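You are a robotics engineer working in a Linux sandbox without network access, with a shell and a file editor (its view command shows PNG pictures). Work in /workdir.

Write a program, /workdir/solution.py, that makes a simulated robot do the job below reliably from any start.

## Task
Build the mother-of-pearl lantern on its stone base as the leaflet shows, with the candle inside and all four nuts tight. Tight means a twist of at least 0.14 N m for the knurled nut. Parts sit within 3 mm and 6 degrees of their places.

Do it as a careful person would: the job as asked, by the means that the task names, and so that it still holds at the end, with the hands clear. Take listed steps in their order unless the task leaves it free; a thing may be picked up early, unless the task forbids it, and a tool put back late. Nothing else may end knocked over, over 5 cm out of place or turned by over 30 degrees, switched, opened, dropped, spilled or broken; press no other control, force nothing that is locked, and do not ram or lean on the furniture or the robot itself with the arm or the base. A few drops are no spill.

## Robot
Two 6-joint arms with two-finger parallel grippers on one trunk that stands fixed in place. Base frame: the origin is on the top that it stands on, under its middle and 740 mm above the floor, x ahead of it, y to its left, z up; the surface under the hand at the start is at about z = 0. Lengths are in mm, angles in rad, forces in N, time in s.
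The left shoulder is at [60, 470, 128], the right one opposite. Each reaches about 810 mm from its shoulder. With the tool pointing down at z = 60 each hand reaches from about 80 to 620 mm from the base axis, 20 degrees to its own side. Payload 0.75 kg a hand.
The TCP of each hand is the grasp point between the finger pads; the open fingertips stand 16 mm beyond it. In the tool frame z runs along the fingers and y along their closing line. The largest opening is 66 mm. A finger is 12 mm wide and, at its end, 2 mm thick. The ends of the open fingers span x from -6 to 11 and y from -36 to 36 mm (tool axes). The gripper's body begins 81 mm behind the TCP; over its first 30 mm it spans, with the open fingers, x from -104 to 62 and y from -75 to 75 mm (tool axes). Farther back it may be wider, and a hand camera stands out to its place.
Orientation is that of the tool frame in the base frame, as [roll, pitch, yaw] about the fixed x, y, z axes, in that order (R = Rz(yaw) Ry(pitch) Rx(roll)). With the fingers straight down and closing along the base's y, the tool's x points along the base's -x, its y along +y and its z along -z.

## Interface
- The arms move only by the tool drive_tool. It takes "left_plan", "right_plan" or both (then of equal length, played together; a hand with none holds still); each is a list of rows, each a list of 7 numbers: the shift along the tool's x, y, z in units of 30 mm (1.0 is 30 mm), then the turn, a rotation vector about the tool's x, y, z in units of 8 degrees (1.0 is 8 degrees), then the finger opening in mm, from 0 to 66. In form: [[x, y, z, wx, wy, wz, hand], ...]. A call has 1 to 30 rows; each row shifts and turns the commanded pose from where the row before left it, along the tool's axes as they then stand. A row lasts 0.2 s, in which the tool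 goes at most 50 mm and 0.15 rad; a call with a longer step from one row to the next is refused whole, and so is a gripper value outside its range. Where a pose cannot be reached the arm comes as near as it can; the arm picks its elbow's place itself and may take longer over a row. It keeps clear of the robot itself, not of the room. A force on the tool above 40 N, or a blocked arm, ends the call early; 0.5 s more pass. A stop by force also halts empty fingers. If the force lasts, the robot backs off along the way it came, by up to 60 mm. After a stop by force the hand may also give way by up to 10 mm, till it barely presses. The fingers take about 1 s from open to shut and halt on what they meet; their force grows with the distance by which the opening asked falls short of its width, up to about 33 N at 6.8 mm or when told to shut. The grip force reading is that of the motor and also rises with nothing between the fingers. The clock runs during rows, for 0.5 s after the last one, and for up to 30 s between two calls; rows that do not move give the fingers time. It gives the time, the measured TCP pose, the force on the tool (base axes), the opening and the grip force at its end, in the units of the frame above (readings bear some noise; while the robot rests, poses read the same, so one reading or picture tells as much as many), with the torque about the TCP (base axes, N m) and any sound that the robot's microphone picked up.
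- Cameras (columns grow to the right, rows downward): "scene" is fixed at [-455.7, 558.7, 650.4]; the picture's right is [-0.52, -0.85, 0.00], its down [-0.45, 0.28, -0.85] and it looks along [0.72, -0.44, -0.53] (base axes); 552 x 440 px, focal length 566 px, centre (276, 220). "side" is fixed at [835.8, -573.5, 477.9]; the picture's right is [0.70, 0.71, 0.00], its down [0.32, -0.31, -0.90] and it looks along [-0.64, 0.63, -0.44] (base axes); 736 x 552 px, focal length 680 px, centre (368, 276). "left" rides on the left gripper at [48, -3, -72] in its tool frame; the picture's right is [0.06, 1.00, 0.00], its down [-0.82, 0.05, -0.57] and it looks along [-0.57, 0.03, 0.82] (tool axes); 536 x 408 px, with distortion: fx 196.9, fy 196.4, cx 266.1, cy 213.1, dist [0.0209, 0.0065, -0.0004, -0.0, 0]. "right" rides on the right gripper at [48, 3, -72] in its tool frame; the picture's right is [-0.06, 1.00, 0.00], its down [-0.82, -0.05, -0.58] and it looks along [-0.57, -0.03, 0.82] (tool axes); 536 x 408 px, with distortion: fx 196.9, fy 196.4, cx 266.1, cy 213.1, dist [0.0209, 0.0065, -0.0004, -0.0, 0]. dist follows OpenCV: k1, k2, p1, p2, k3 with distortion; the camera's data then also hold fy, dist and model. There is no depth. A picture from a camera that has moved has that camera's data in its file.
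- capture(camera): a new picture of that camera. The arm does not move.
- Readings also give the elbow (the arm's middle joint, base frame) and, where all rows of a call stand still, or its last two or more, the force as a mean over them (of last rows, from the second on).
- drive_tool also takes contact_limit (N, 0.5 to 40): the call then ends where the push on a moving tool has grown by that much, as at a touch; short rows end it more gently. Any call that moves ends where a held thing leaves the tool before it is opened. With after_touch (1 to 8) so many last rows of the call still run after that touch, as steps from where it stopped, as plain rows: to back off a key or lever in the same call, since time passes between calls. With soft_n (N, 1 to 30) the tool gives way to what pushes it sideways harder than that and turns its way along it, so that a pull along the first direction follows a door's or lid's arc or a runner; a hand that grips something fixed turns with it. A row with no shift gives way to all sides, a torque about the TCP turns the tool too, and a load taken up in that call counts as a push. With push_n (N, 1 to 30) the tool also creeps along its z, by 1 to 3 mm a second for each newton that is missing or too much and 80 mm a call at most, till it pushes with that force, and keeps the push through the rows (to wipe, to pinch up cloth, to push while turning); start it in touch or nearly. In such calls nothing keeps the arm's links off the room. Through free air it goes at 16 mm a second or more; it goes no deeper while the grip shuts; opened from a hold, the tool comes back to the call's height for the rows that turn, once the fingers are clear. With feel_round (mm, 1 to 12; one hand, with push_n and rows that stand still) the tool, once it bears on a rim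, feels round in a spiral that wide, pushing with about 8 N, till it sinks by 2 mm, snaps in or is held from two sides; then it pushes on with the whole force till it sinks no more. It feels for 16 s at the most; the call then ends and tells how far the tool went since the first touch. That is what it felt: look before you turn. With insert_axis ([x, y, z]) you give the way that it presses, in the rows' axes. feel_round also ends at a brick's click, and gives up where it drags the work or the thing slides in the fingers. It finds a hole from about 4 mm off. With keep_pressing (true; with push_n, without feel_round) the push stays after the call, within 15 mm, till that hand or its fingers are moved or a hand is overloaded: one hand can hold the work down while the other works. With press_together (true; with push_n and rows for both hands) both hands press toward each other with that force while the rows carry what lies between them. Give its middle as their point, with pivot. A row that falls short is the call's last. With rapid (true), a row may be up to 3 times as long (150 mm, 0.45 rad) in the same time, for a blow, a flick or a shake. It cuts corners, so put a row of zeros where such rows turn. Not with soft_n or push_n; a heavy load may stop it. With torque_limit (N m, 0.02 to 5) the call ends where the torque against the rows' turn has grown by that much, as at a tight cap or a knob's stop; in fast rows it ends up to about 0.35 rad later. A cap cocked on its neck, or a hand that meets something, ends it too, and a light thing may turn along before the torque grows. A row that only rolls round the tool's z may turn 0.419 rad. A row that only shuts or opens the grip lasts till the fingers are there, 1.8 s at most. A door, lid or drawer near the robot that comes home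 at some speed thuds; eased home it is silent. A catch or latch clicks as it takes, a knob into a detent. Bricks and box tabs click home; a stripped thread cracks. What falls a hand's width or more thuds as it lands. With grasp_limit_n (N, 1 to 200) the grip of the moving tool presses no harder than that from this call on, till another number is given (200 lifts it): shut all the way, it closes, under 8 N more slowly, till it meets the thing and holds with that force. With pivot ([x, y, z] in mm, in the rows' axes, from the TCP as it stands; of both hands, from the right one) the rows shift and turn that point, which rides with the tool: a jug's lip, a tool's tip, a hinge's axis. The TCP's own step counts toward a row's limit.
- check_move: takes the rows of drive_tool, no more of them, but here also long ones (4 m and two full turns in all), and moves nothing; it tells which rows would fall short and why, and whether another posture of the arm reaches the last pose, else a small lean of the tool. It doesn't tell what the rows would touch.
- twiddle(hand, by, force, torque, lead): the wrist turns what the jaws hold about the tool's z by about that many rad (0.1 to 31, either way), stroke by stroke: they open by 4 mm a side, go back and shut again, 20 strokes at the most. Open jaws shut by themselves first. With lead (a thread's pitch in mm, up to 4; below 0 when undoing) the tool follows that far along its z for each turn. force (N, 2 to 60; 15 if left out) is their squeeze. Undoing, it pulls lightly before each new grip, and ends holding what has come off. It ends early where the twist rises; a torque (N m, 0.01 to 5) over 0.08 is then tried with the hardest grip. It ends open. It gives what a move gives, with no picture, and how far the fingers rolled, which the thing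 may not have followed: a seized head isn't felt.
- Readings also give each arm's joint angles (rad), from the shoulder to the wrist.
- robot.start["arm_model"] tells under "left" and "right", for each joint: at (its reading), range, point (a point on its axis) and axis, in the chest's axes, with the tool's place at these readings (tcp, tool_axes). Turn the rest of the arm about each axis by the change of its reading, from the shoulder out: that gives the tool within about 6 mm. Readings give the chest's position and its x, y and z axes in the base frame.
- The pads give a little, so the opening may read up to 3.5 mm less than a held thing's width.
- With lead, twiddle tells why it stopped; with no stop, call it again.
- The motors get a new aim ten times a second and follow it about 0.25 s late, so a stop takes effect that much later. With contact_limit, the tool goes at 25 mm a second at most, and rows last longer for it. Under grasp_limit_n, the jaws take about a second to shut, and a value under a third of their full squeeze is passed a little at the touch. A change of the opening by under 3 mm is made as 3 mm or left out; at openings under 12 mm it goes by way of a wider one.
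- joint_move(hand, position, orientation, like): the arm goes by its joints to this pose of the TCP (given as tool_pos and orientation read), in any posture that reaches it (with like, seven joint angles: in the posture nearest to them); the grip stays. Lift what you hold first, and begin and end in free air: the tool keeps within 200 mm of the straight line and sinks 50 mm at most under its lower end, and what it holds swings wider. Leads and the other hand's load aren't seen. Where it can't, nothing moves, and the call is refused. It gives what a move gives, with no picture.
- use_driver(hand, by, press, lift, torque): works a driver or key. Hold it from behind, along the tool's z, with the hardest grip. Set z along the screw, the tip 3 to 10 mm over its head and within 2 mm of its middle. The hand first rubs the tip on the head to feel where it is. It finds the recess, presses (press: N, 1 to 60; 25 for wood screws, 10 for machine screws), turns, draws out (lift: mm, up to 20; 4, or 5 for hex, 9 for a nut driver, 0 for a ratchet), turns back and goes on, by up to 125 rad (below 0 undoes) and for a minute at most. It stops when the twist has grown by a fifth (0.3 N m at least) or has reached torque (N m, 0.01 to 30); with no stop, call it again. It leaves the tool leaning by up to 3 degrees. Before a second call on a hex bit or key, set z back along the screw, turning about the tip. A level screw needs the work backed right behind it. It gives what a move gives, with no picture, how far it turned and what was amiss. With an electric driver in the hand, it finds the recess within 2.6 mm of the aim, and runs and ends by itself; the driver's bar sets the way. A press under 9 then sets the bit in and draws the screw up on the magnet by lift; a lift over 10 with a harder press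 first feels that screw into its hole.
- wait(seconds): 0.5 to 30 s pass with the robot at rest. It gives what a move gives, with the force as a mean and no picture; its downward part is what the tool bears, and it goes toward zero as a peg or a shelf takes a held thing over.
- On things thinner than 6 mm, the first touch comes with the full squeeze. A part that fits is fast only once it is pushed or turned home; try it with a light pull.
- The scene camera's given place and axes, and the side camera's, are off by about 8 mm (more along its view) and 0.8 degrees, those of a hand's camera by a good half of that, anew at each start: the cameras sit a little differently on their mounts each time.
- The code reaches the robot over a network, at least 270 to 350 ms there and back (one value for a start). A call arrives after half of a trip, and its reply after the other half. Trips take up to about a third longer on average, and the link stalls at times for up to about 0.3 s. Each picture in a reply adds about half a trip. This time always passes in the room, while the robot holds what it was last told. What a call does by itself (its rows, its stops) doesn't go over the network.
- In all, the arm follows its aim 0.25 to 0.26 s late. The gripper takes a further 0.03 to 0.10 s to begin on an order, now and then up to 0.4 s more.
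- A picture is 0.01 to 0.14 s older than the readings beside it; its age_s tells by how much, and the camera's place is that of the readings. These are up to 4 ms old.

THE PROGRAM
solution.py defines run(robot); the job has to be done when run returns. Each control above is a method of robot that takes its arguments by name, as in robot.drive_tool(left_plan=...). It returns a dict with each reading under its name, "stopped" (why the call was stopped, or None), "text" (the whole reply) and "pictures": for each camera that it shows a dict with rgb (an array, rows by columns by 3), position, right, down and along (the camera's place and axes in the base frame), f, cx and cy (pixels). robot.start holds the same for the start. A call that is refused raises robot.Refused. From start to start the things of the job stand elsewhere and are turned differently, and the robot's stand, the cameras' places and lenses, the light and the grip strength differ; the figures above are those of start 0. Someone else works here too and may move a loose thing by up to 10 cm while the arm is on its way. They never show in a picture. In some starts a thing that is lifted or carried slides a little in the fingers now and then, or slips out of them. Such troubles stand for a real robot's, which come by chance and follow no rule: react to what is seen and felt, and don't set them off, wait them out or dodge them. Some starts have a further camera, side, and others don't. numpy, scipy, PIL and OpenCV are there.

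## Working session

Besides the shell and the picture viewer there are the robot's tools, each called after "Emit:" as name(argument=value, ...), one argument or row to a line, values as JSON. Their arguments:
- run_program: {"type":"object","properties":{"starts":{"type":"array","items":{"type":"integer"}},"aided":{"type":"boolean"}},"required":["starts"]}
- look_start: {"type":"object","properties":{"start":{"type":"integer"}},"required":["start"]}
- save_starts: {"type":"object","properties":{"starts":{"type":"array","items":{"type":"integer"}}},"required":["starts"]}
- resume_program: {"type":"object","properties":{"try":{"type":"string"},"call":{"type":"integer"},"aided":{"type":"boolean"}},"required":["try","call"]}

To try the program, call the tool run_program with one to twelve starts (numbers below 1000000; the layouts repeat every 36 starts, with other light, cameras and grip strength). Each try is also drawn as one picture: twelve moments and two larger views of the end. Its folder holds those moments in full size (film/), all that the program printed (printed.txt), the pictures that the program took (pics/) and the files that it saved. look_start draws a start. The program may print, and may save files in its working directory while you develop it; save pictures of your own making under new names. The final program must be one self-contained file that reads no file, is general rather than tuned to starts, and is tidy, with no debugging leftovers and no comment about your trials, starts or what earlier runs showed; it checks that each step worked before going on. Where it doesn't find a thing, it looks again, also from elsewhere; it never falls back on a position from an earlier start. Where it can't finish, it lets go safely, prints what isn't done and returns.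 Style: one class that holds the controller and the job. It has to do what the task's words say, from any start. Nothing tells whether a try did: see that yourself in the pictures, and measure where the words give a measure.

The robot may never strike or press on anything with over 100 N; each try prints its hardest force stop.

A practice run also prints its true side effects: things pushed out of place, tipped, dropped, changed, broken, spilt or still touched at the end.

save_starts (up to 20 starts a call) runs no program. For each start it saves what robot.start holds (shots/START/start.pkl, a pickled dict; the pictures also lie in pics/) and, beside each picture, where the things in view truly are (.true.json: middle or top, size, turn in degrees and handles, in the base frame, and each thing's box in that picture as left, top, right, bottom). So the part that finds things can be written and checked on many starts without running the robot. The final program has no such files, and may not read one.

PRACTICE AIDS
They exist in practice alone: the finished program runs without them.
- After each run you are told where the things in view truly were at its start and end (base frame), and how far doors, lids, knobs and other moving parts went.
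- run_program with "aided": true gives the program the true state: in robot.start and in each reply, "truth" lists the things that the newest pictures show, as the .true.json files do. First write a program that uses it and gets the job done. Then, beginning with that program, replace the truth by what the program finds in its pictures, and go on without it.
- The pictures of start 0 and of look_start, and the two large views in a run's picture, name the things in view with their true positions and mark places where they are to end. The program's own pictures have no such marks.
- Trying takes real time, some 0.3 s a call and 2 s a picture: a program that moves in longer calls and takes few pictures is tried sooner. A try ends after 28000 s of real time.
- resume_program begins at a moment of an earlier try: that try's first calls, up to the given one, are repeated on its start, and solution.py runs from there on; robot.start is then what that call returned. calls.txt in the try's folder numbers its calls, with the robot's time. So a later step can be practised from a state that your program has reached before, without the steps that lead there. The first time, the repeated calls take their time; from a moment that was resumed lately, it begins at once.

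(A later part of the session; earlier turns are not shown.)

```bash
cd /workdir && cat src/h_handling.py
```

```text
    # ---- handling

    def confirm(self, part):
        """Checks by the last picture that a part, or what it stands in, is where it was."""
        thing = part.parent or part
        if max(thing.share or 0, part.share or 0) < (0.6 if part.kind == "nut" else 0.3):
            self.lose(part if thing is self.base else thing)
            raise Trouble(f"the {thing.kind} is not where it was")

    def withdraw(self, arm, height):
        """Lifts the hand straight up to a height."""
        self.glide(arm, shift(z=max(height - self.pose(arm)[2, 3], 0)) @ self.pose(arm), 7)

    def take(self, hold):
        """Grips a part and lifts it clear."""
        arm, part, grasp = hold.arm, hold.station.part, hold.grasp

        def tool(rise=0.0):
            return shift(z=rise) @ self.pose(part) @ hold.like @ grasp.tool

        self.call_on(arm)
        self.travel(arm, tool(hold.station.rise), grasp.opening)
        self.look(arm)
        self.note("confirm", part.share, (part.parent or part).share)  # DEV
        self.confirm(part)
        arm.clear_above = tool(hold.station.rise)[2, 3]
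        if part.parent is self.base:
            self.glide(arm, tool(hold.station.rise - 15))
            self.look(arm)
        for _ in range(3):
            self.glide(arm, tool())
            self.look(arm)
            miss = step_of(inv(tool()) @ self.pose(arm))
            self.note("take miss", miss[:3].round(1), (miss[3:] / DEG).round(1), "share %.2f" % (part.share or 0))  # DEV
            if (abs(miss[:3]) < [1.8, 1.3, 1.8]).all():
                break
        self.set_grip(arm, 0)
        self.note("gripped %.1f of %.1f" % (arm.opening, grasp.width), self.reading[arm.side + "_finger_force"])  # DEV
        if not -2.5 < arm.opening - grasp.width < 1.5:
            self.set_grip(arm, grasp.opening)
            self.lose(part)
            raise Trouble(f"the fingers did not get the {part.kind}")
        arm.held, part.width, part.seat = part, arm.opening, None
        part.handled += 1
        held = self.pose(arm) @ motion(-miss * [1, 0, 1, 0, 1, 0]) @ inv(grasp.tool)
        self.locate(part, arm, held, [1, 0.4, 1, 0.7, 1.5, 0.7], self.pose(arm))
        self.withdraw(arm, arm.clear_above)
        self.look(arm)
        self.note("held", self.show(part.local @ grasp.tool), "share %.2f" % (part.share or 0))  # DEV

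    def leave(self, hold):
        """Brings the held part to its place and lets go of it."""
        arm, station, part = hold.arm, hold.station, hold.arm.held
        if part.kind == "nut" and station.seat is not None:
            self.wind_back(hold)
        above = shift(z=station.rise) @ self.place_of(station) @ hold.like @ inv(part.local)
        self.call_on(arm)
        self.travel(arm, above)
        arm.clear_above = above[2, 3]
        eyes = [arm] + (self.watch(arm, station.rise) if part.kind in PLATES and station.parent is self.base else [])
        for eye in eyes:
            self.look(eye)
        self.lower(hold, eyes)
        arm.held, part.regrip = None, False
        self.set_grip(arm, min(part.width + (10 if station.gate else 30), 66))
        self.note_at(part, station, self.place_of(station) @ hold.like, 1.5 + hold.drop / 3)
        self.withdraw(arm, arm.clear_above)
        shares = []
        for eye in eyes:
            self.look(eye)
            shares.append(part.share or 0)
            self.note("left", self.show(inv(self.place_of(station) @ hold.like) @ self.pose(part)), "share %.2f" % (part.share or 0))  # DEV
        height = (self.pose(part) - self.place_of(station))[2, 3]
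        if max(shares) < 0.28:
            self.lose(part)
            raise Trouble(f"the {part.kind} is not where it was left")
        if height > 3 and not part.slack:
            part.seat = None
            raise Trouble(f"the {part.kind} is stuck {height:.0f} mm above its place")
        if height < 0 and station.parent:
            part.local = shift(z=-height) @ part.local

    def lower(self, hold, eyes):
        """Lines the held part up over its place and lowers it, wiggling it through the opening where it catches."""
        arm, station = hold.arm, hold.station
        part, gate, grip = arm.held, station.gate, arm.held.local

        def goal():
            return self.place_of(station) @ hold.like

        def miss():
            """How far each corner of the part's foot is from its place."""
            corners = carry(goal(), part.form.corners)
            foot = corners[:, 2] < corners[:, 2].min() + 0.5
            return (carry(self.pose(part), part.form.corners) - corners)[foot]

        def sink(height, wiggle=0.0, **options):
            """Gives how high the part's foot then is."""
            tool = shift(z=height) @ goal() @ inv(grip)
            if wiggle:
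                self.wiggle(arm, tool, wiggle, 1.5 * DEG)
            else:
                self.glide(arm, tool, **options)
            for eye in eyes:
                self.look(eye)
            self.note("  wiggle" if wiggle else "  to", "%.1f:" % height, self.show(inv(goal()) @ self.pose(part)), "share %.2f" % (part.share or 0), self.show(grip @ inv(part.local)))  # DEV
            return miss()[:, 2].max()

        def enter(depth, limit, wiggle):
            return sink(depth, stride=4, learn=False) < limit or sink(depth, wiggle) < limit

        end = hold.drop or -2
        for attempt in range(3):
            if norm(step_of(inv(hold.grasp.tool) @ inv(part.local)) * [1, 1, 1, 60, 60, 60]) > 4 + 4 * (part.kind == "pane"):
                raise Trouble(f"the {part.kind} has slid in the fingers")
            for _ in range(3):
                grip = part.local
                sink(gate + 5)
                if norm(miss()[:, :2].mean(0)) < 1.2 or not gate:
                    break
            if not gate:
                sink(-1.5, stride=3, learn=False)
                return
            if part.kind == "nut":
                enter(gate - 4.5, gate - 0.7, 1.5 + attempt / 2)
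                if self.catch_thread(arm, goal()):
                    return
            else:
                steps = [(depth, depth + slack, wiggle) for depth, slack, wiggle in ((gate - 5, 3, 2.5 + attempt), (gate - 17, 5, 2))
                         if depth > end + 4]
                last = 12 if part.kind in PLATES and len(steps) > 1 else 6 if part.kind in PLATES else 4
                if all(enter(*step) for step in steps + [(end, end + last, 1.5 if steps else 2.5 + attempt)]):
                    return
            sink(gate + 8)
        part.regrip = True
        raise Trouble(f"the {part.kind} does not go in")

    def put_down(self, arm):
        """Lowers the held part to a free spot of the table just as it hangs, and lets go."""
        part = arm.held
        low = carry(self.pose(part), part.form.corners)[:, 2].min()
        start, world = shift(z=-low) @ self.pose(arm), self.obstacles(part)
        hand, outward = self.hand(arm, part.width + 20, part), chain(arm.side, arm.joints)[1][:3, 0]
        for reach, turn in itertools.product((0, -60, -120, -180, 60), np.arange(0, 90, 6) * DEG * -np.sign(arm.joints[0])):
            swing = shift(*SHOULDERS[arm.side]) @ spin(2, turn) @ shift(*reach * outward - SHOULDERS[arm.side])
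            joints = self.joints_to(arm, swing @ start)
            if np.minimum(joints - JOINT_LOW, JOINT_HIGH - joints).min() > 0 and clearance(hand, swing @ start, world, 20) >= 20:
                self.travel(arm, shift(z=40) @ swing @ start)
                arm.clear_above = self.pose(arm)[2, 3] + 40
                self.glide(arm, swing @ start, 4, learn=False)
                self.set_grip(arm, min(part.width + 20, 66))
                arm.held = None
                self.lose(part)
                return self.clear_hands()
        raise Trouble(f"there is no room to set the {part.kind} down")

    # ---- screwing

    def wind_back(self, hold):
        """Turns a hold about the nut's axis to where the wrist begins a stroke."""
        wrist = self.joints_to(hold.arm, self.place_of(hold.station) @ hold.like @ hold.grasp.tool)[5]
        hold.like = hold.like @ spin(2, wrist + STROKE)

    def roll(self, arm, wrist, stride=0.2, **limits):
        """Turns the wrist alone to an angle; gives whether that was stopped."""
        count = int(abs(wrist - arm.aim[5]) / stride) + 1
        rows = [[0.0] * 5 + [float(wrist - arm.aim[5]) / count / (8 * DEG), arm.grip]] * count
        arm.aim = np.r_[arm.aim[:5], wrist]
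        stopped = any(self.order("drive_tool", arm, **{arm.side + "_plan": rows[first:first + 30]}, **limits)
                      for first in range(0, count, 30))
        self.note("  roll %.2f -> %.3f" % (wrist, arm.joints[5]), arm.opening, self.reading[arm.side + "_ft_force"], "twist %.2f" % self.twist(arm), "STOP" * stopped)  # DEV
        if stopped:
            self.take_over(arm, arm.joints)
        self.check_hold(arm)
        return stopped

    def twist(self, arm):
        """The torque that opposes screwing in."""
        return -chain(arm.side, arm.joints)[6][:3, 2] @ self.reading[arm.side + "_torque"]

    def catch_thread(self, arm, seat):
        """Gives the nut on its rod a first stroke and tries it with a light pull; turns back if it is not fast."""
        if not self.roll(arm, STROKE, torque_limit=0.15):
            grip = arm.held.local
            try:
                self.glide(arm, shift(z=7) @ self.pose(arm), 3, learn=False)
            except Trouble:
                if not arm.held:
                    raise
            self.look(arm)
            self.relax(arm)
            self.note("  pulled", self.show(inv(seat) @ self.pose(arm) @ grip))  # DEV
            offset = (self.pose(arm) @ grip - seat)[:3, 3]
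            if offset[2] < THREAD + 3 and norm(offset[:2]) < 7:
                return True
        self.roll(arm, -STROKE)
        return False

    def firm_up(self, arm):
        """Turns the wrist on in small steps, till the twist is ample or the pads have slipped; gives the highest twist."""
        twists, highest = [], 0.0
        while len(twists) < 14 and arm.aim[5] < JOINT_HIGH[5] and highest < AMPLE_TWIST:
            self.roll(arm, arm.aim[5] + 0.025)
            twists.append(self.twist(arm))
            highest = max(highest, sum(twists[-4:]) / 4)
        return highest

    def screw_down(self, nut):
        """Turns a nut down its rod, stroke by stroke, until it is tight."""
        stations = [station for station in self.free_seats(nut, self.obstacles(nut)) if station.seat == nut.seat]
        hold = min((hold for station in stations for hold in self.holds_at(station)), key=lambda hold: hold.cost, default=None)
        if not hold:
            raise Trouble("no hand gets at a nut on its rod")
        self.wind_back(hold)
        arm, seat = hold.arm, hold.station.local

        def height():
            return nut.local[2, 3] - seat[2, 3]

        def tool(rise=0.0):
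            knurl = self.pose(self.base) @ shift(*nut.local[:3, 3]) @ shift(z=KNURL + rise)
            return knurl @ hold.like @ shift(z=-KNURL) @ hold.grasp.tool

        self.call_on(arm)
        self.travel(arm, tool(25), hold.grasp.opening)
        arm.clear_above = tool(25)[2, 3]
        self.look(arm)
        wanted = LEAST_TWIST + 0.04
        for _ in range(14):
            for _ in range(4):
                miss = step_of(inv(tool()) @ self.pose(arm))
                self.note("  nut at %.1f" % height(), "share %.2f" % (nut.share or 0), miss[:3].round(1), "base", self.show(self.base.local))  # DEV
                if norm(miss[:2]) < 1.8 and abs(miss[2] + 0.5) < 3.2:
                    break
                self.glide(arm, tool(), 5)
                self.look(arm)
            self.relax(arm)
            self.set_grip(arm, 0)
            if abs(arm.opening - nut.width) > 2.5:
                self.set_grip(arm, hold.grasp.opening)
                raise Trouble("the fingers did not get the nut on its rod")
            twist = self.roll(arm, STROKE, 0.2 if height() > 1.6 else 0.07, torque_limit=0.12) and self.firm_up(arm)
            sunk = max(height() - PITCH * (arm.joints[5] + STROKE) / (2 * np.pi), 0)
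            self.set_grip(arm, hold.grasp.opening)
            self.locate(nut, self.base, self.pose(self.base) @ seat @ shift(z=sunk), [0.3, 0.3, 0.5, 0.5, 0.5, 0])
            self.roll(arm, -STROKE)
            self.look(arm)
            if twist > wanted and height() < 2.5:
                nut.slack = False
                self.note("  tight at %.1f, twist %.3f" % (height(), twist), "base", self.show(self.base.local))  # DEV
                return self.withdraw(arm, arm.clear_above)
            if twist > LEAST_TWIST:
                wanted = max(wanted - 0.02, LEAST_TWIST)
        raise Trouble("a nut does not come tight")

    # ---- the job

    def start(self):
        """Finds all things and marks the small parts that have to be moved aside before the lantern bars the way."""
        for arm in self.arms.values():
            self.take_over(arm, raised(arm.side, arm.joints, max(280 - self.pose(arm)[2, 3], 5)))
        self.survey()
        for _ in range(2):
            if len(self.known()) < len(self.bodies):
                self.survey(again=True)
        self.stands = [Record(kind="stand", form=STAND, parent=None, local=shift(z=-14) @ frame.local)
                       for frame in self.all("frame") if frame.local is not None]
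        self.make_room()

    def make_room(self):
        for part in self.all("nut") + self.all("cowl"):
            if part.local is not None and self.base.local is not None:
                holds = self.holds_at(self.station(part, None, part.local, self.crowded(part)))
                part.regrip = all(hold.cost > 1.5 for hold in holds)

    def undone(self):
        return [part for kind in PARTS for part in self.all(kind) if part.seat is None or part.slack]

    def pending(self):
        """The parts that the next step is about."""
        undone = self.undone()
        urgent = [part for part in undone if part.regrip or part.slack or part.rank]
        return urgent[:1] or [part for part in undone if part.kind == undone[0].kind]

    def clear_hands(self):
        """Lifts a hand that was left among the things."""
        for arm in self.arms.values():
            height, arm.clear_above = arm.clear_above, 0.0
            if height > self.pose(arm)[2, 3] + 6:
                self.withdraw(arm, height)

    def advance(self, loose):
        """Takes the next step with some loose parts of one kind."""
        self.clear_hands()
        if self.base.local is None:
            return self.find_again(self.base)
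        for arm in self.arms.values():
            if arm.held:
                move = self.next_leave(arm)
                if move: self.describe(move.leave)  # DEV
                return self.leave(move.leave) if move else self.put_down(arm)
        if loose[0].slack:
            return self.screw_down(loose[0])
        lost = [part for part in loose if part not in self.known()]
        if lost:
            return self.find_again(lost[0].parent or lost[0])
        move = self.next_take(loose)
        if not move:
            raise Trouble(f"no hand can bring a {loose[0].kind} to its place")
        self.describe(move.take)  # DEV
        return self.take(move.take)

    def build(self):
        """Works through the leaflet's steps for as long as that gets it on."""
        fewest, patience = len(self.undone()), PATIENCE
        while self.undone() and patience > 0:
            self.checkpoint(None)  # DEV
            try:
                self.advance(self.pending())
                patience -= 1
            except Trouble as trouble:
                self.note("TROUBLE", trouble)  # DEV
                print(f"Setback: {trouble}.")
                patience, self.setbacks = patience - 3, self.setbacks + 1
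            if len(self.undone()) < fewest:
                fewest, patience, self.setbacks = len(self.undone()), PATIENCE, 0

    def finish(self):
        """Sets down what is still held, parks the hands and tells what is not done."""
        for arm in self.arms.values():
            for step in (self.clear_hands, lambda: arm.held and self.put_down(arm), lambda: self.park(arm)):
                try:
                    step()
                except Trouble as trouble:
                    print(f"Setback: {trouble}.")
        undone = [part.kind + " (not tight)" * part.slack for part in self.undone()]
        print("Not in place: " + ", ".join(undone) + "." if undone else "The lantern is built and its nuts are tight.")


def run(robot):
    builder = LanternBuilder(robot)
    try:
        builder.start()
        builder.build()
    finally:
        builder.finish()
```

```bash
cd /workdir && cat src/c_pictures.py src/d_filter.py
```

```text
# ---------------------------------------------------------------- pictures

def camera_pose(picture):
    pose = shift(*picture["position"])
    u, _, v = np.linalg.svd(np.column_stack([picture["right"], picture["down"], picture["along"]]))
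    pose[:3, :3] = u @ v
    return pose


def develop(picture):
    """Straightens a picture and rates each pixel's likeness to each material."""
    lens = np.array([[picture["f"], 0, picture["cx"]], [0, picture.get("fy", picture["f"]), picture["cy"]], [0, 0, 1]])
    height, width = picture["rgb"].shape[:2]
    u, v = cv2.initUndistortRectifyMap(lens, np.array(picture.get("dist", [0] * 5), float), None, lens,
                                       (width, height), cv2.CV_32FC1)
    rgb = cv2.remap(np.asarray(picture["rgb"], np.float32), u, v, cv2.INTER_CUBIC, borderMode=cv2.BORDER_REPLICATE)
    red, green, blue = cv2.split(np.log(np.maximum(cv2.GaussianBlur(rgb, (0, 0), 0.7), 0) + 8))
    tones = np.stack([red - blue, red - green, green])
    grey = (abs(tones[0] - 0.05) < 0.15) & (abs(tones[1]) < 0.1) & (green > 4.7)
    table = np.median(tones[:, grey], 1) if grey.sum() > 2000 else (0.05, 0.0, 5.3)
    warmth, red_part, light = (tone - float(middle) for tone, middle in zip(tones, table))
    tones = warmth, red_part / np.maximum(warmth, 0.1), light
    likeness = np.zeros((len(COLOURS) + 1, height, width), np.float32)
    glare = np.clip((rgb[:, :, 0] - 240) / 10, 0, 1)  # where red is cut off, a thing looks less warm and less red than it is
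    for material, ranges in COLOURS.items():
        inside = [np.minimum(tone - low + glare * loss * max(low, 0), high - tone) / soft
                  for tone, (low, high), soft, loss in zip(tones, ranges, (0.16, 0.08, 0.3), (0.4, 1.0, 0))]
        likeness[material] = np.clip(np.minimum.reduce(inside) + 0.5, 0, 1)
    return Record(rgb=rgb, likeness=likeness, valid=(u > 1) & (u < width - 2) & (v > 3) & (v < height - 2),
                  focal=lens.diagonal()[:2], centre=lens[:2, 2], size=np.array([width, height]))


def project(view, points):
    return view.centre + view.focal * points[..., :2] / np.maximum(points[..., 2:], 1e-3)


def pixel(view, places):
    """Row and column indices of picture places, kept within the picture."""
    index = np.clip(np.rint(places), 0, view.size - 1).astype(int)
    return index[..., 1], index[..., 0]


def cast(view, places, scene):
    """Depth and material of what (shape, pose in the camera) pairs show at picture places."""
    rays = np.c_[(places - view.centre) / view.focal, np.ones(len(places))]
    units = rays / norm(rays, axis=1, keepdims=True)
    depth, material = np.full(len(rays), np.inf), np.full(len(rays), ANY)
    for form, pose in scene:
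        eye = -pose[:3, 3] @ pose[:3, :3]
        for piece in form.solids:
            towards = pose[:3, :3] @ (piece.centre - eye)
            clear = towards @ towards - piece.radius ** 2
            near = np.flatnonzero(units @ towards > (np.sqrt(clear) if clear > 0 else -np.inf))
            if len(near):
                slope = piece.planes[:, :3] @ (rays[near] @ pose[:3, :3]).T
                slope[abs(slope) < 1e-9] = 1e-9
                cross = -(piece.planes[:, :3] @ eye + piece.planes[:, 3])[:, None] / slope
                enter, leave = np.where(slope < 0, cross, -1e9).max(0), np.where(slope > 0, cross, 1e9).min(0)
                hit = (enter > 0) & (enter < leave) & (enter < depth[near])
                depth[near[hit]], material[near[hit]] = enter[hit], piece.material
    return depth, material


def paint(view, scene, canvas, origin=(0, 0), scale=1.0):
    """Draws the materials of (shape, pose in the camera) pairs, later ones on top."""
    for form, pose in scene:
        for piece in form.solids:
            corners = carry(pose, piece.corners)
            if corners[:, 2].min() < 5:
                corners = carry(pose, piece.rim)
                corners = corners[corners[:, 2] > 5]
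            if len(corners) > 2:
                hull = cv2.convexHull(np.rint((project(view, corners) - origin) * scale * 16).astype(np.int32))
                cv2.fillConvexPoly(canvas, hull, int(piece.material), cv2.LINE_8, 4)
    return canvas


def edge_samples(view, form, pose):
    """Points along a shape's edges, some 5 pixels apart: their places, normals, weights and play by a bevel."""
    edges = carry(pose, outline_from(form, inv(pose)[:3, 3]))
    span = edges[:, 1] - edges[:, 0]
    counts = np.clip(norm(span, axis=1) * view.focal[0] / np.maximum(edges[:, :, 2].mean(1), 30) / 5, 1, 40).astype(int)
    which = np.repeat(np.arange(len(edges)), counts)
    share = (np.arange(len(which)) - np.repeat(np.cumsum(counts) - counts, counts) + 0.5) / counts[which]
    points = edges[which, 0] + share[:, None] * span[which]
    places = project(view, points)
    along = (project(view, points + 0.01 * span[which] / counts[which, None]) - places) * 100
    length = norm(along, axis=1) + 1e-9
    keep = ((points[:, 2] > 15) & (length > 0.5) & (places > 2).all(1) & (places < view.size - 3).all(1)
            & view.valid[pixel(view, places)])
    normals = np.c_[-along[:, 1], along[:, 0]] / length[:, None]
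    plays = form.bevel * np.outer(np.sign((points - pose[:3, 3]) @ pose[:3, 1]), pose[:3, 1])
    return points[keep], places[keep], normals[keep], np.minimum(length[keep] / 5, 1), plays[keep]


def edge_candidates(view, places, normals, sides, reach):
    """Offsets and merits of the likeliest edges across each sample, given the materials on its two sides."""
    steps = np.arange(-reach - 3, reach + 3.1, 0.5)
    across = places[:, None] + steps[:, None] * normals[:, None]
    profile = 0
    for aside in (-1.3, 0, 1.3):
        where = (across + aside * normals[:, None, ::-1] * [1, -1]).astype(np.float32)
        profile = profile + cv2.remap(view.rgb, where, None, cv2.INTER_CUBIC, borderMode=cv2.BORDER_REPLICATE) / 3
    slope = norm(cv2.filter2D(profile, -1, np.array([[-0.1, -0.35, -0.5, 0, 0.5, 0.35, 0.1]]) * 2 / 3), axis=2)
    index = pixel(view, across)
    before, after = (view.likeness[(side[:, None], *index)] for side in sides)
    unlike_table = (sides != SHELL)[:, :, None]
    fit_before = np.where(sides[0][:, None] == ANY, 1 - after * unlike_table[1], before)[:, :-8]
    fit_after = np.where(sides[1][:, None] == ANY, 1 - before * unlike_table[0], after)[:, 8:]
    left, middle, right = slope[:, 3:-5], slope[:, 4:-4], slope[:, 5:-3]
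    merit = ((middle > left) & (middle >= right)) * view.valid[index][:, 4:-4] * middle ** 2 / (middle ** 2 + 12 ** 2)
    merit = merit * (0.3 + 0.7 * fit_before) * (0.3 + 0.7 * fit_after)
    offsets = steps[4:-4] + 0.25 * np.clip((left - right) / (left - 2 * middle + right - 1e-6), -1, 1)
    best = np.argsort(-merit, axis=1)[:, :3 + int(reach) // 5]
    return np.take_along_axis(offsets, best, 1), np.take_along_axis(merit, best, 1)


def settle_edges(edges, guess, blurs):
    """Moves an estimate (in units of its own spread) to where the edges agree; gives it with its worth."""
    for blur in blurs:
        miss = edges.offsets - (edges.gain @ guess)[:, None]
        votes = edges.merits * np.exp(-0.5 * (miss / blur) ** 2)
        total = votes.sum(1) + 0.12
        weight = edges.weights / total / max(blur, 0.8) ** 2
        certainty = np.eye(len(guess)) + edges.gain.T @ (edges.gain * (weight * votes.sum(1))[:, None])
        guess = guess + np.linalg.solve(certainty, edges.gain.T @ (weight * (votes * miss).sum(1)) - guess)
    return Record(guess=guess, certainty=certainty, support=votes.max(1),
                  worth=edges.weights @ np.log(total) - 0.5 * guess @ guess)


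def match_edges(edges, spread, rng):
    """The best agreement of the edges within the estimate's spread (in pixels)."""
    starts = np.zeros((1, edges.gain.shape[1]))
    blur = float(np.clip(spread / 3, 1.2, 3.5))
    if spread > 1.2:
        _, sizes, ways = np.linalg.svd(edges.gain, full_matrices=False)
        ways = ways[:max(1, (sizes / np.sqrt(len(edges.gain)) > blur / 3).sum())]
        trials = rng.normal(0, 1.3, (600, len(ways))) @ ways
        some = slice(None, None, len(edges.gain) // 150 + 1)
        miss = edges.offsets[some] - (trials @ edges.gain[some].T)[:, :, None]
        worth = np.log((edges.merits[some] * np.exp(-0.5 * (miss / blur) ** 2)).max(2) + 0.12) @ edges.weights[some]
        starts = np.vstack([starts, trials[np.argsort(0.3 * (trials ** 2).sum(1) - worth)[:5]]])
    return max((settle_edges(edges, start, np.geomspace(blur, 0.7, 9)) for start in starts), key=lambda fit: fit.worth)


BORDER = 60


def unexplained(view, scene):
    """At half size and with a border: how much each pixel speaks for each material, and where nothing known is."""
    size = tuple(view.size // 2)
    free = (cv2.dilate(paint(view, scene, np.zeros(size[::-1], np.uint8), 0.5, 0.5), np.ones((3, 3))) == 0) & view.valid[::2, ::2]
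    evidence = np.array([1.6 * cv2.resize(layer, size, interpolation=cv2.INTER_AREA) - 0.6 for layer in view.likeness])
    return np.pad(evidence * free, ((0, 0), (BORDER, BORDER), (BORDER, BORDER))), np.pad(free, BORDER)


def rate_pose(view, search, pose):
    """How well a thing in a pose covers its materials, with bare table around it; up to 1."""
    pose = search.to_camera @ pose
    places = project(view, carry(pose, search.corners)) / 2 + BORDER
    left, top = np.clip(places.min(0) - 4, 0, np.array(search.free.shape[::-1]) - 1).astype(int)
    right, bottom = np.clip(places.max(0) + 6, (left + 1, top + 1), search.free.shape[::-1]).astype(int)
    drawn = paint(view, [(form, pose @ slot) for form, slot in search.members],
                  np.zeros((bottom - top, right - left), np.uint8), (np.array([left, top]) - BORDER) * 2 + 0.5, 0.5)
    window, free = search.evidence[:, top:bottom, left:right], search.free[top:bottom, left:right]
    sums = np.bincount(drawn.ravel(), np.take_along_axis(window, drawn[None], 0).ravel(), len(window))
    counts = np.bincount(drawn[free], minlength=len(window))
    counts[search.telling] = np.count_nonzero(drawn == search.telling)
    if counts[search.telling] < 6:
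        return -1.0
    roots = np.sqrt(counts[1:])
    around = (cv2.dilate(drawn, np.ones((7, 7))) > 0) & (cv2.dilate(drawn, np.ones((3, 3))) == 0)
    bare = window[TABLE][around].sum() / max(around.sum(), 1)
    return (sums[1:] / np.maximum(roots, 1)).sum() / roots.sum() - 0.45 * (1 - bare)


def best_poses(view, search, rest, turns):
    """The best rated poses of a thing that rests on the table in a given way."""
    def pose_at(place):
        return shift(*place[:2]) @ spin(2, place[2]) @ rest

    def climb(place, worth):
        stride = np.array([grid / 2, grid / 2, 7 * DEG])
        while stride[0] > 1:
            tries = [place + sign * step for step in np.diag(stride)[:3 if len(turns) > 1 else 2] for sign in (-1, 1)]
            rates = [rate_pose(view, search, pose_at(other)) for other in tries]
            if max(rates) > worth + 1e-3:
                worth, place = max(rates), tries[int(np.argmax(rates))]
            else:
                stride = stride / 2
        return worth, pose_at(place)

    form = search.members[0][0]
    mark = max((piece for piece in form.solids if piece.material == search.telling), key=lambda piece: piece.radius)
    grid = float(np.clip(mark.radius / 3, 7, 22))
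    spots = np.mgrid[-20:720:grid, -740:740:grid].reshape(2, -1).T
    marks = carry(search.to_camera, level(spots, carry(rest, mark.centre)[2]))
    rows, columns = pixel(view, project(view, marks))
    smooth = cv2.blur(np.maximum(search.evidence[search.telling], 0), (int(grid / 2) | 1,) * 2)
    spots = spots[(smooth[rows // 2 + BORDER, columns // 2 + BORDER] > 0.3) & (marks[:, 2] > 60) & (norm(marks, axis=1) < 600)
                  & (rows % (view.size[1] - 1) > 0) & (columns % (view.size[0] - 1) > 0)]
    seeds = np.reshape([(*(spot - carry(spin(2, turn) @ rest, mark.centre)[:2]), turn)
                        for spot in spots for turn in turns], (-1, 3))
    rates = np.array([rate_pose(view, search, pose_at(seed)) for seed in seeds])
    found = []
    while len(found) < 4 and len(seeds) and rates.max() > 0.05:
        seed = seeds[rates.argmax()]
        found.append(climb(seed, rates.max()))
        rates[norm(seeds[:, :2] - seed[:2], axis=1) < 1.5 * grid] = -1
    return found

# ---------------------------------------------------------------- the robot and its job

MOUNT, OFFSET, FLEX, WANDER = slice(0, 6), slice(6, 12), slice(12, 18), slice(18, 24)
ARM_SPREAD = np.r_[[5.0] * 3, [0.6 * DEG] * 3, np.array([0.6, 1.0, 1.5, 2.5, 2.5, 2.5]) * DEG,
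                   np.array([0, 2.0, 3.5, 12.0, 12.0, 0]) * DEG, np.array([0.6, 0.8, 1.0, 1.5, 1.5, 1.5]) * 1e-3]
PATIENCE = 40  # steps without progress before the job is given up; a setback counts three
Trouble = RuntimeError  # raised by a step that did not work


class LanternBuilder:
    """Controls both arms and builds the lantern."""

    def __init__(self, robot):
        self.robot = robot
        self.reading = robot.start
        self.rng = np.random.default_rng(0)
        self.covariance = np.zeros((0, 0))
        self.bodies, self.stands, self.setbacks = [], [], 0
        self.arms = {side: self.new_arm(side) for side in SHOULDERS}
        for kind in LOOKS:
            for _ in PARTS[kind].seats if kind in PARTS else [None]:
                self.new_body(kind)
        self.base = self.all("base")[0]
        for kind, (held, _, _) in RACKS.items():
            for part, slot in zip(self.all(held), rack_slots(kind)):
                part.parent, part.local = self.all(kind)[0], slot
                self.covariance[part.states, part.states] = np.square([0.5, 0.5, 0.1, 0.5 * DEG, 0.3 * DEG, 0.5 * DEG])

    # ---- what is known about the arms and the things

    def new_states(self, spread):
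        first = len(self.covariance)
        self.covariance = np.pad(self.covariance, (0, len(spread)))
        states = np.arange(first, first + len(spread))
        self.covariance[states, states] = np.square(spread)
        return states

    def new_arm(self, side):
        joints = self.read_joints(side)
        return Record(name=side, kind="arm", side=side, states=self.new_states(ARM_SPREAD), errors=np.zeros(len(ARM_SPREAD)),
                      joints=joints, looked_from=joints, opening=66.0, grip=66.0, held=None, parked=False, clear_above=0.0,
                      aim=None, way=np.zeros(6), leads=LEADS.copy(), lead_doubt=np.array([LEAD_SPREAD ** 2] * 6),
                      travelled=[], mount=CAMERA_MOUNTS[side])

    def new_body(self, kind):
        self.bodies.append(Record(name=f"{kind} {len(self.all(kind)) + 1}", kind=kind, form=SHAPES[kind], parent=None, local=None,
                                  states=self.new_states(np.zeros(6)), share=None, seat=None, last=None, width=0, gate=0.0,
                                  rank=0, regrip=False, handled=0, slack=False))

    def read_joints(self, side):
        return np.delete(self.reading[side + "_joint angles"], 2) * JOINT_SIGNS[side]

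    @staticmethod
    def joint_errors(arm, joints):
        return arm.errors[OFFSET] + arm.errors[WANDER] + arm.errors[FLEX] * gravity_load(chain(arm.side, joints))

    def hand_pose(self, arm, joints):
        return chain(arm.side, joints + self.joint_errors(arm, joints))[6]

    def pose(self, thing):
        """The true pose of a hand or a body, as far as it is known."""
        if thing is None:
            return np.eye(4)
        if thing.kind == "arm":
            return self.hand_pose(thing, thing.joints)
        return self.pose(thing.parent) @ thing.local

    def camera(self, arm):
        return self.pose(arm) @ arm.mount @ motion(arm.errors[MOUNT])

    def sensitivity(self, thing):
        """How a hand or a body moves with each of the filter's states."""
        rows = np.zeros((6, len(self.covariance)))
        if thing is not None and thing.kind == "arm":
            frames = chain(thing.side, thing.joints)
            rows[:, thing.states[OFFSET]] = rows[:, thing.states[WANDER]] = twists = joint_twists(frames)
            rows[:, thing.states[FLEX]] = twists * gravity_load(frames)
        elif thing is not None:
            rows += self.sensitivity(thing.parent)
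            rows[:, thing.states] = adjoint(self.pose(thing))
        return rows

    def locate(self, body, parent, pose, spread, axes=None):
        """Starts a body's estimate afresh; the spread (mm and degrees) is along the axes of a given pose."""
        body.parent, body.local = parent, inv(self.pose(parent)) @ pose
        self.covariance[body.states, :] = self.covariance[:, body.states] = 0
        self.loosen(body, spread, axes)

    def loosen(self, body, spread, axes=None):
        pose = self.pose(body)
        axes = shift(*carry(pose, body.form.centre)) if axes is None else axes
        root = adjoint(inv(pose) @ axes) * np.multiply(spread, [1, 1, 1, DEG, DEG, DEG])
        self.covariance[np.ix_(body.states, body.states)] += root @ root.T

    def known(self):
        return [body for body in self.bodies
                if body.local is not None and (body.parent is None or getattr(body.parent, "local", 0) is not None)]

    def belief(self):
        return (self.covariance.copy(), [arm.errors for arm in self.arms.values()],
                [(body.parent, body.local) for body in self.bodies])

    def believe(self, belief, correction=None):
        """Goes back to an earlier belief, with a correction of all states."""
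        self.covariance = belief[0].copy()
        correction = np.zeros(len(self.covariance)) if correction is None else correction
        for arm, errors in zip(self.arms.values(), belief[1]):
            arm.errors = errors + correction[arm.states]
        for body, (parent, local) in zip(self.bodies, belief[2]):
            body.parent, body.local = parent, None if local is None else local @ motion(correction[body.states])

    def age(self, arm):
        """Forgets the arm's passing errors as it moves on."""
        keep = 0.95 * np.exp(-norm(arm.joints - arm.looked_from) / 0.6)
        states = arm.states[WANDER]
        arm.errors = np.r_[arm.errors[:WANDER.start], keep * arm.errors[WANDER]]
        self.covariance[states, :] *= keep
        self.covariance[:, states] *= keep
        self.covariance[states, states] += (1 - keep ** 2) * ARM_SPREAD[WANDER] ** 2
        arm.looked_from = arm.joints

    # ---- seeing

    @staticmethod
    def fingers(arm, opening=None):
        """The fingers, as bodies that ride on the hand."""
        half = (arm.opening if opening is None else opening) / 2
        return [Record(kind="finger", form=form, parent=arm, local=shift(y=sign * half)) for sign, form in FINGERS.items()]

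    def other(self, arm):
        return next(other for other in self.arms.values() if other is not arm)

    def limb(self, arm):
        """An arm from its elbow on, as bodies."""
        forearm = Record(kind="forearm", form=FOREARM_SHAPE, parent=None, local=chain(arm.side, arm.joints)[3])
        return [forearm, Record(kind="palm", form=PALM, parent=arm, local=shift())] + self.fingers(arm)

    def in_sight(self, view):
        return self.known() + self.limb(self.other(view.arm)) + self.fingers(view.arm)

    def scene(self, view, bodies):
        to_camera = inv(self.camera(view.arm))
        return [(body.form, to_camera @ self.pose(body)) for body in bodies]

    def measure(self, view, bodies, roots):
        """The bodies' visible edges, their candidates in the picture and how they move with the estimate."""
        samples = [edge_samples(view, form, pose) for form, pose in self.scene(view, bodies)]
        owner = np.repeat(np.arange(len(bodies)), [len(sample[0]) for sample in samples])
        points, places, normals, weights, plays = (np.concatenate(column) for column in zip(*samples))
        depth, material = cast(view, np.vstack([places, places - 2 * normals, places + 2 * normals]),
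                               self.scene(view, self.in_sight(view)))
        depth, sides = depth.reshape(3, -1), material.reshape(3, -1)[1:]
        seen = (depth[0] > points[:, 2] - 1) & (depth[1:].min(0) > points[:, 2] - 25)
        if weights[seen].sum() < 3:
            return None
        owner, points, places, normals, weights = (a[seen] for a in (owner, points, places, normals, weights))
        pull = normals * view.focal / points[:, 2:]
        pull = np.c_[pull, -(pull * points[:, :2]).sum(1) / points[:, 2]]
        gain = np.c_[np.einsum("ni,nik->nk", np.c_[pull, np.cross(points, pull)], roots[owner]), (pull * plays[seen]).sum(1)]
        spread = float(np.percentile(norm(gain, axis=1), 90))
        return Record(owner=owner, places=places, normals=normals, sides=sides[:, seen], weights=weights, gain=gain, spread=spread)

    def fit(self, view, bodies, least=0.25):
        """Corrects the estimate by the bodies' edges, if enough of them are found.

        Gives the share of the expected edges that was found, or None where too few are in view.
        """
        arm, before = view.arm, self.belief()
        camera = self.camera(arm)
        own = self.sensitivity(arm)
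        own[:, arm.states[MOUNT]] = adjoint(camera)
        relative = np.vstack([adjoint(inv(camera)) @ (self.sensitivity(arm if body.kind == "finger" else body) - own)
                              for body in bodies])
        sizes, ways = np.linalg.eigh(relative @ self.covariance @ relative.T)
        sizes, ways = np.sqrt(sizes[sizes > 1e-9]), ways[:, sizes > 1e-9]
        roots, spill = (ways * sizes).reshape(len(bodies), 6, -1), self.covariance @ relative.T @ ways / sizes
        guess = np.zeros(len(sizes) + 1)
        for body in bodies:
            body.share = None
        for attempt in range(4):
            edges = self.measure(view, bodies, roots)
            if edges is None:
                self.believe(before)
                return None
            reach = min(int(3 * edges.spread) + 3, 36) if attempt == 0 else 4
            edges.offsets, edges.merits = edge_candidates(view, edges.places, edges.normals, edges.sides, reach)
            edges.offsets += (edges.gain[:, :-1] @ guess[:-1])[:, None]
            match = (settle_edges(edges, guess, np.geomspace(1.5, 0.7, 6)) if attempt
                     else match_edges(edges, edges.spread, self.rng))
            moved, guess = abs(edges.gain @ (match.guess - guess)).max(), match.guess
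            self.believe(before, spill @ guess[:-1])
            if moved < 1.2:
                break
        support = match.support / np.array([body.form.contrast for body in bodies])[edges.owner]
        share = edges.weights @ support / edges.weights.sum()
        for index, body in enumerate(bodies):
            weights = edges.weights * (edges.owner == index)
            body.share = weights @ support / weights.sum() if weights.sum() > 3 else None
        self.trace(view, bodies, edges, match, share)  # DEV
        if share < least:
            self.believe(before)
        else:
            self.covariance -= spill @ (np.eye(len(sizes)) - inv(match.certainty)[:-1, :-1]) @ spill.T
            self.covariance = (self.covariance + self.covariance.T) / 2
        return share
```

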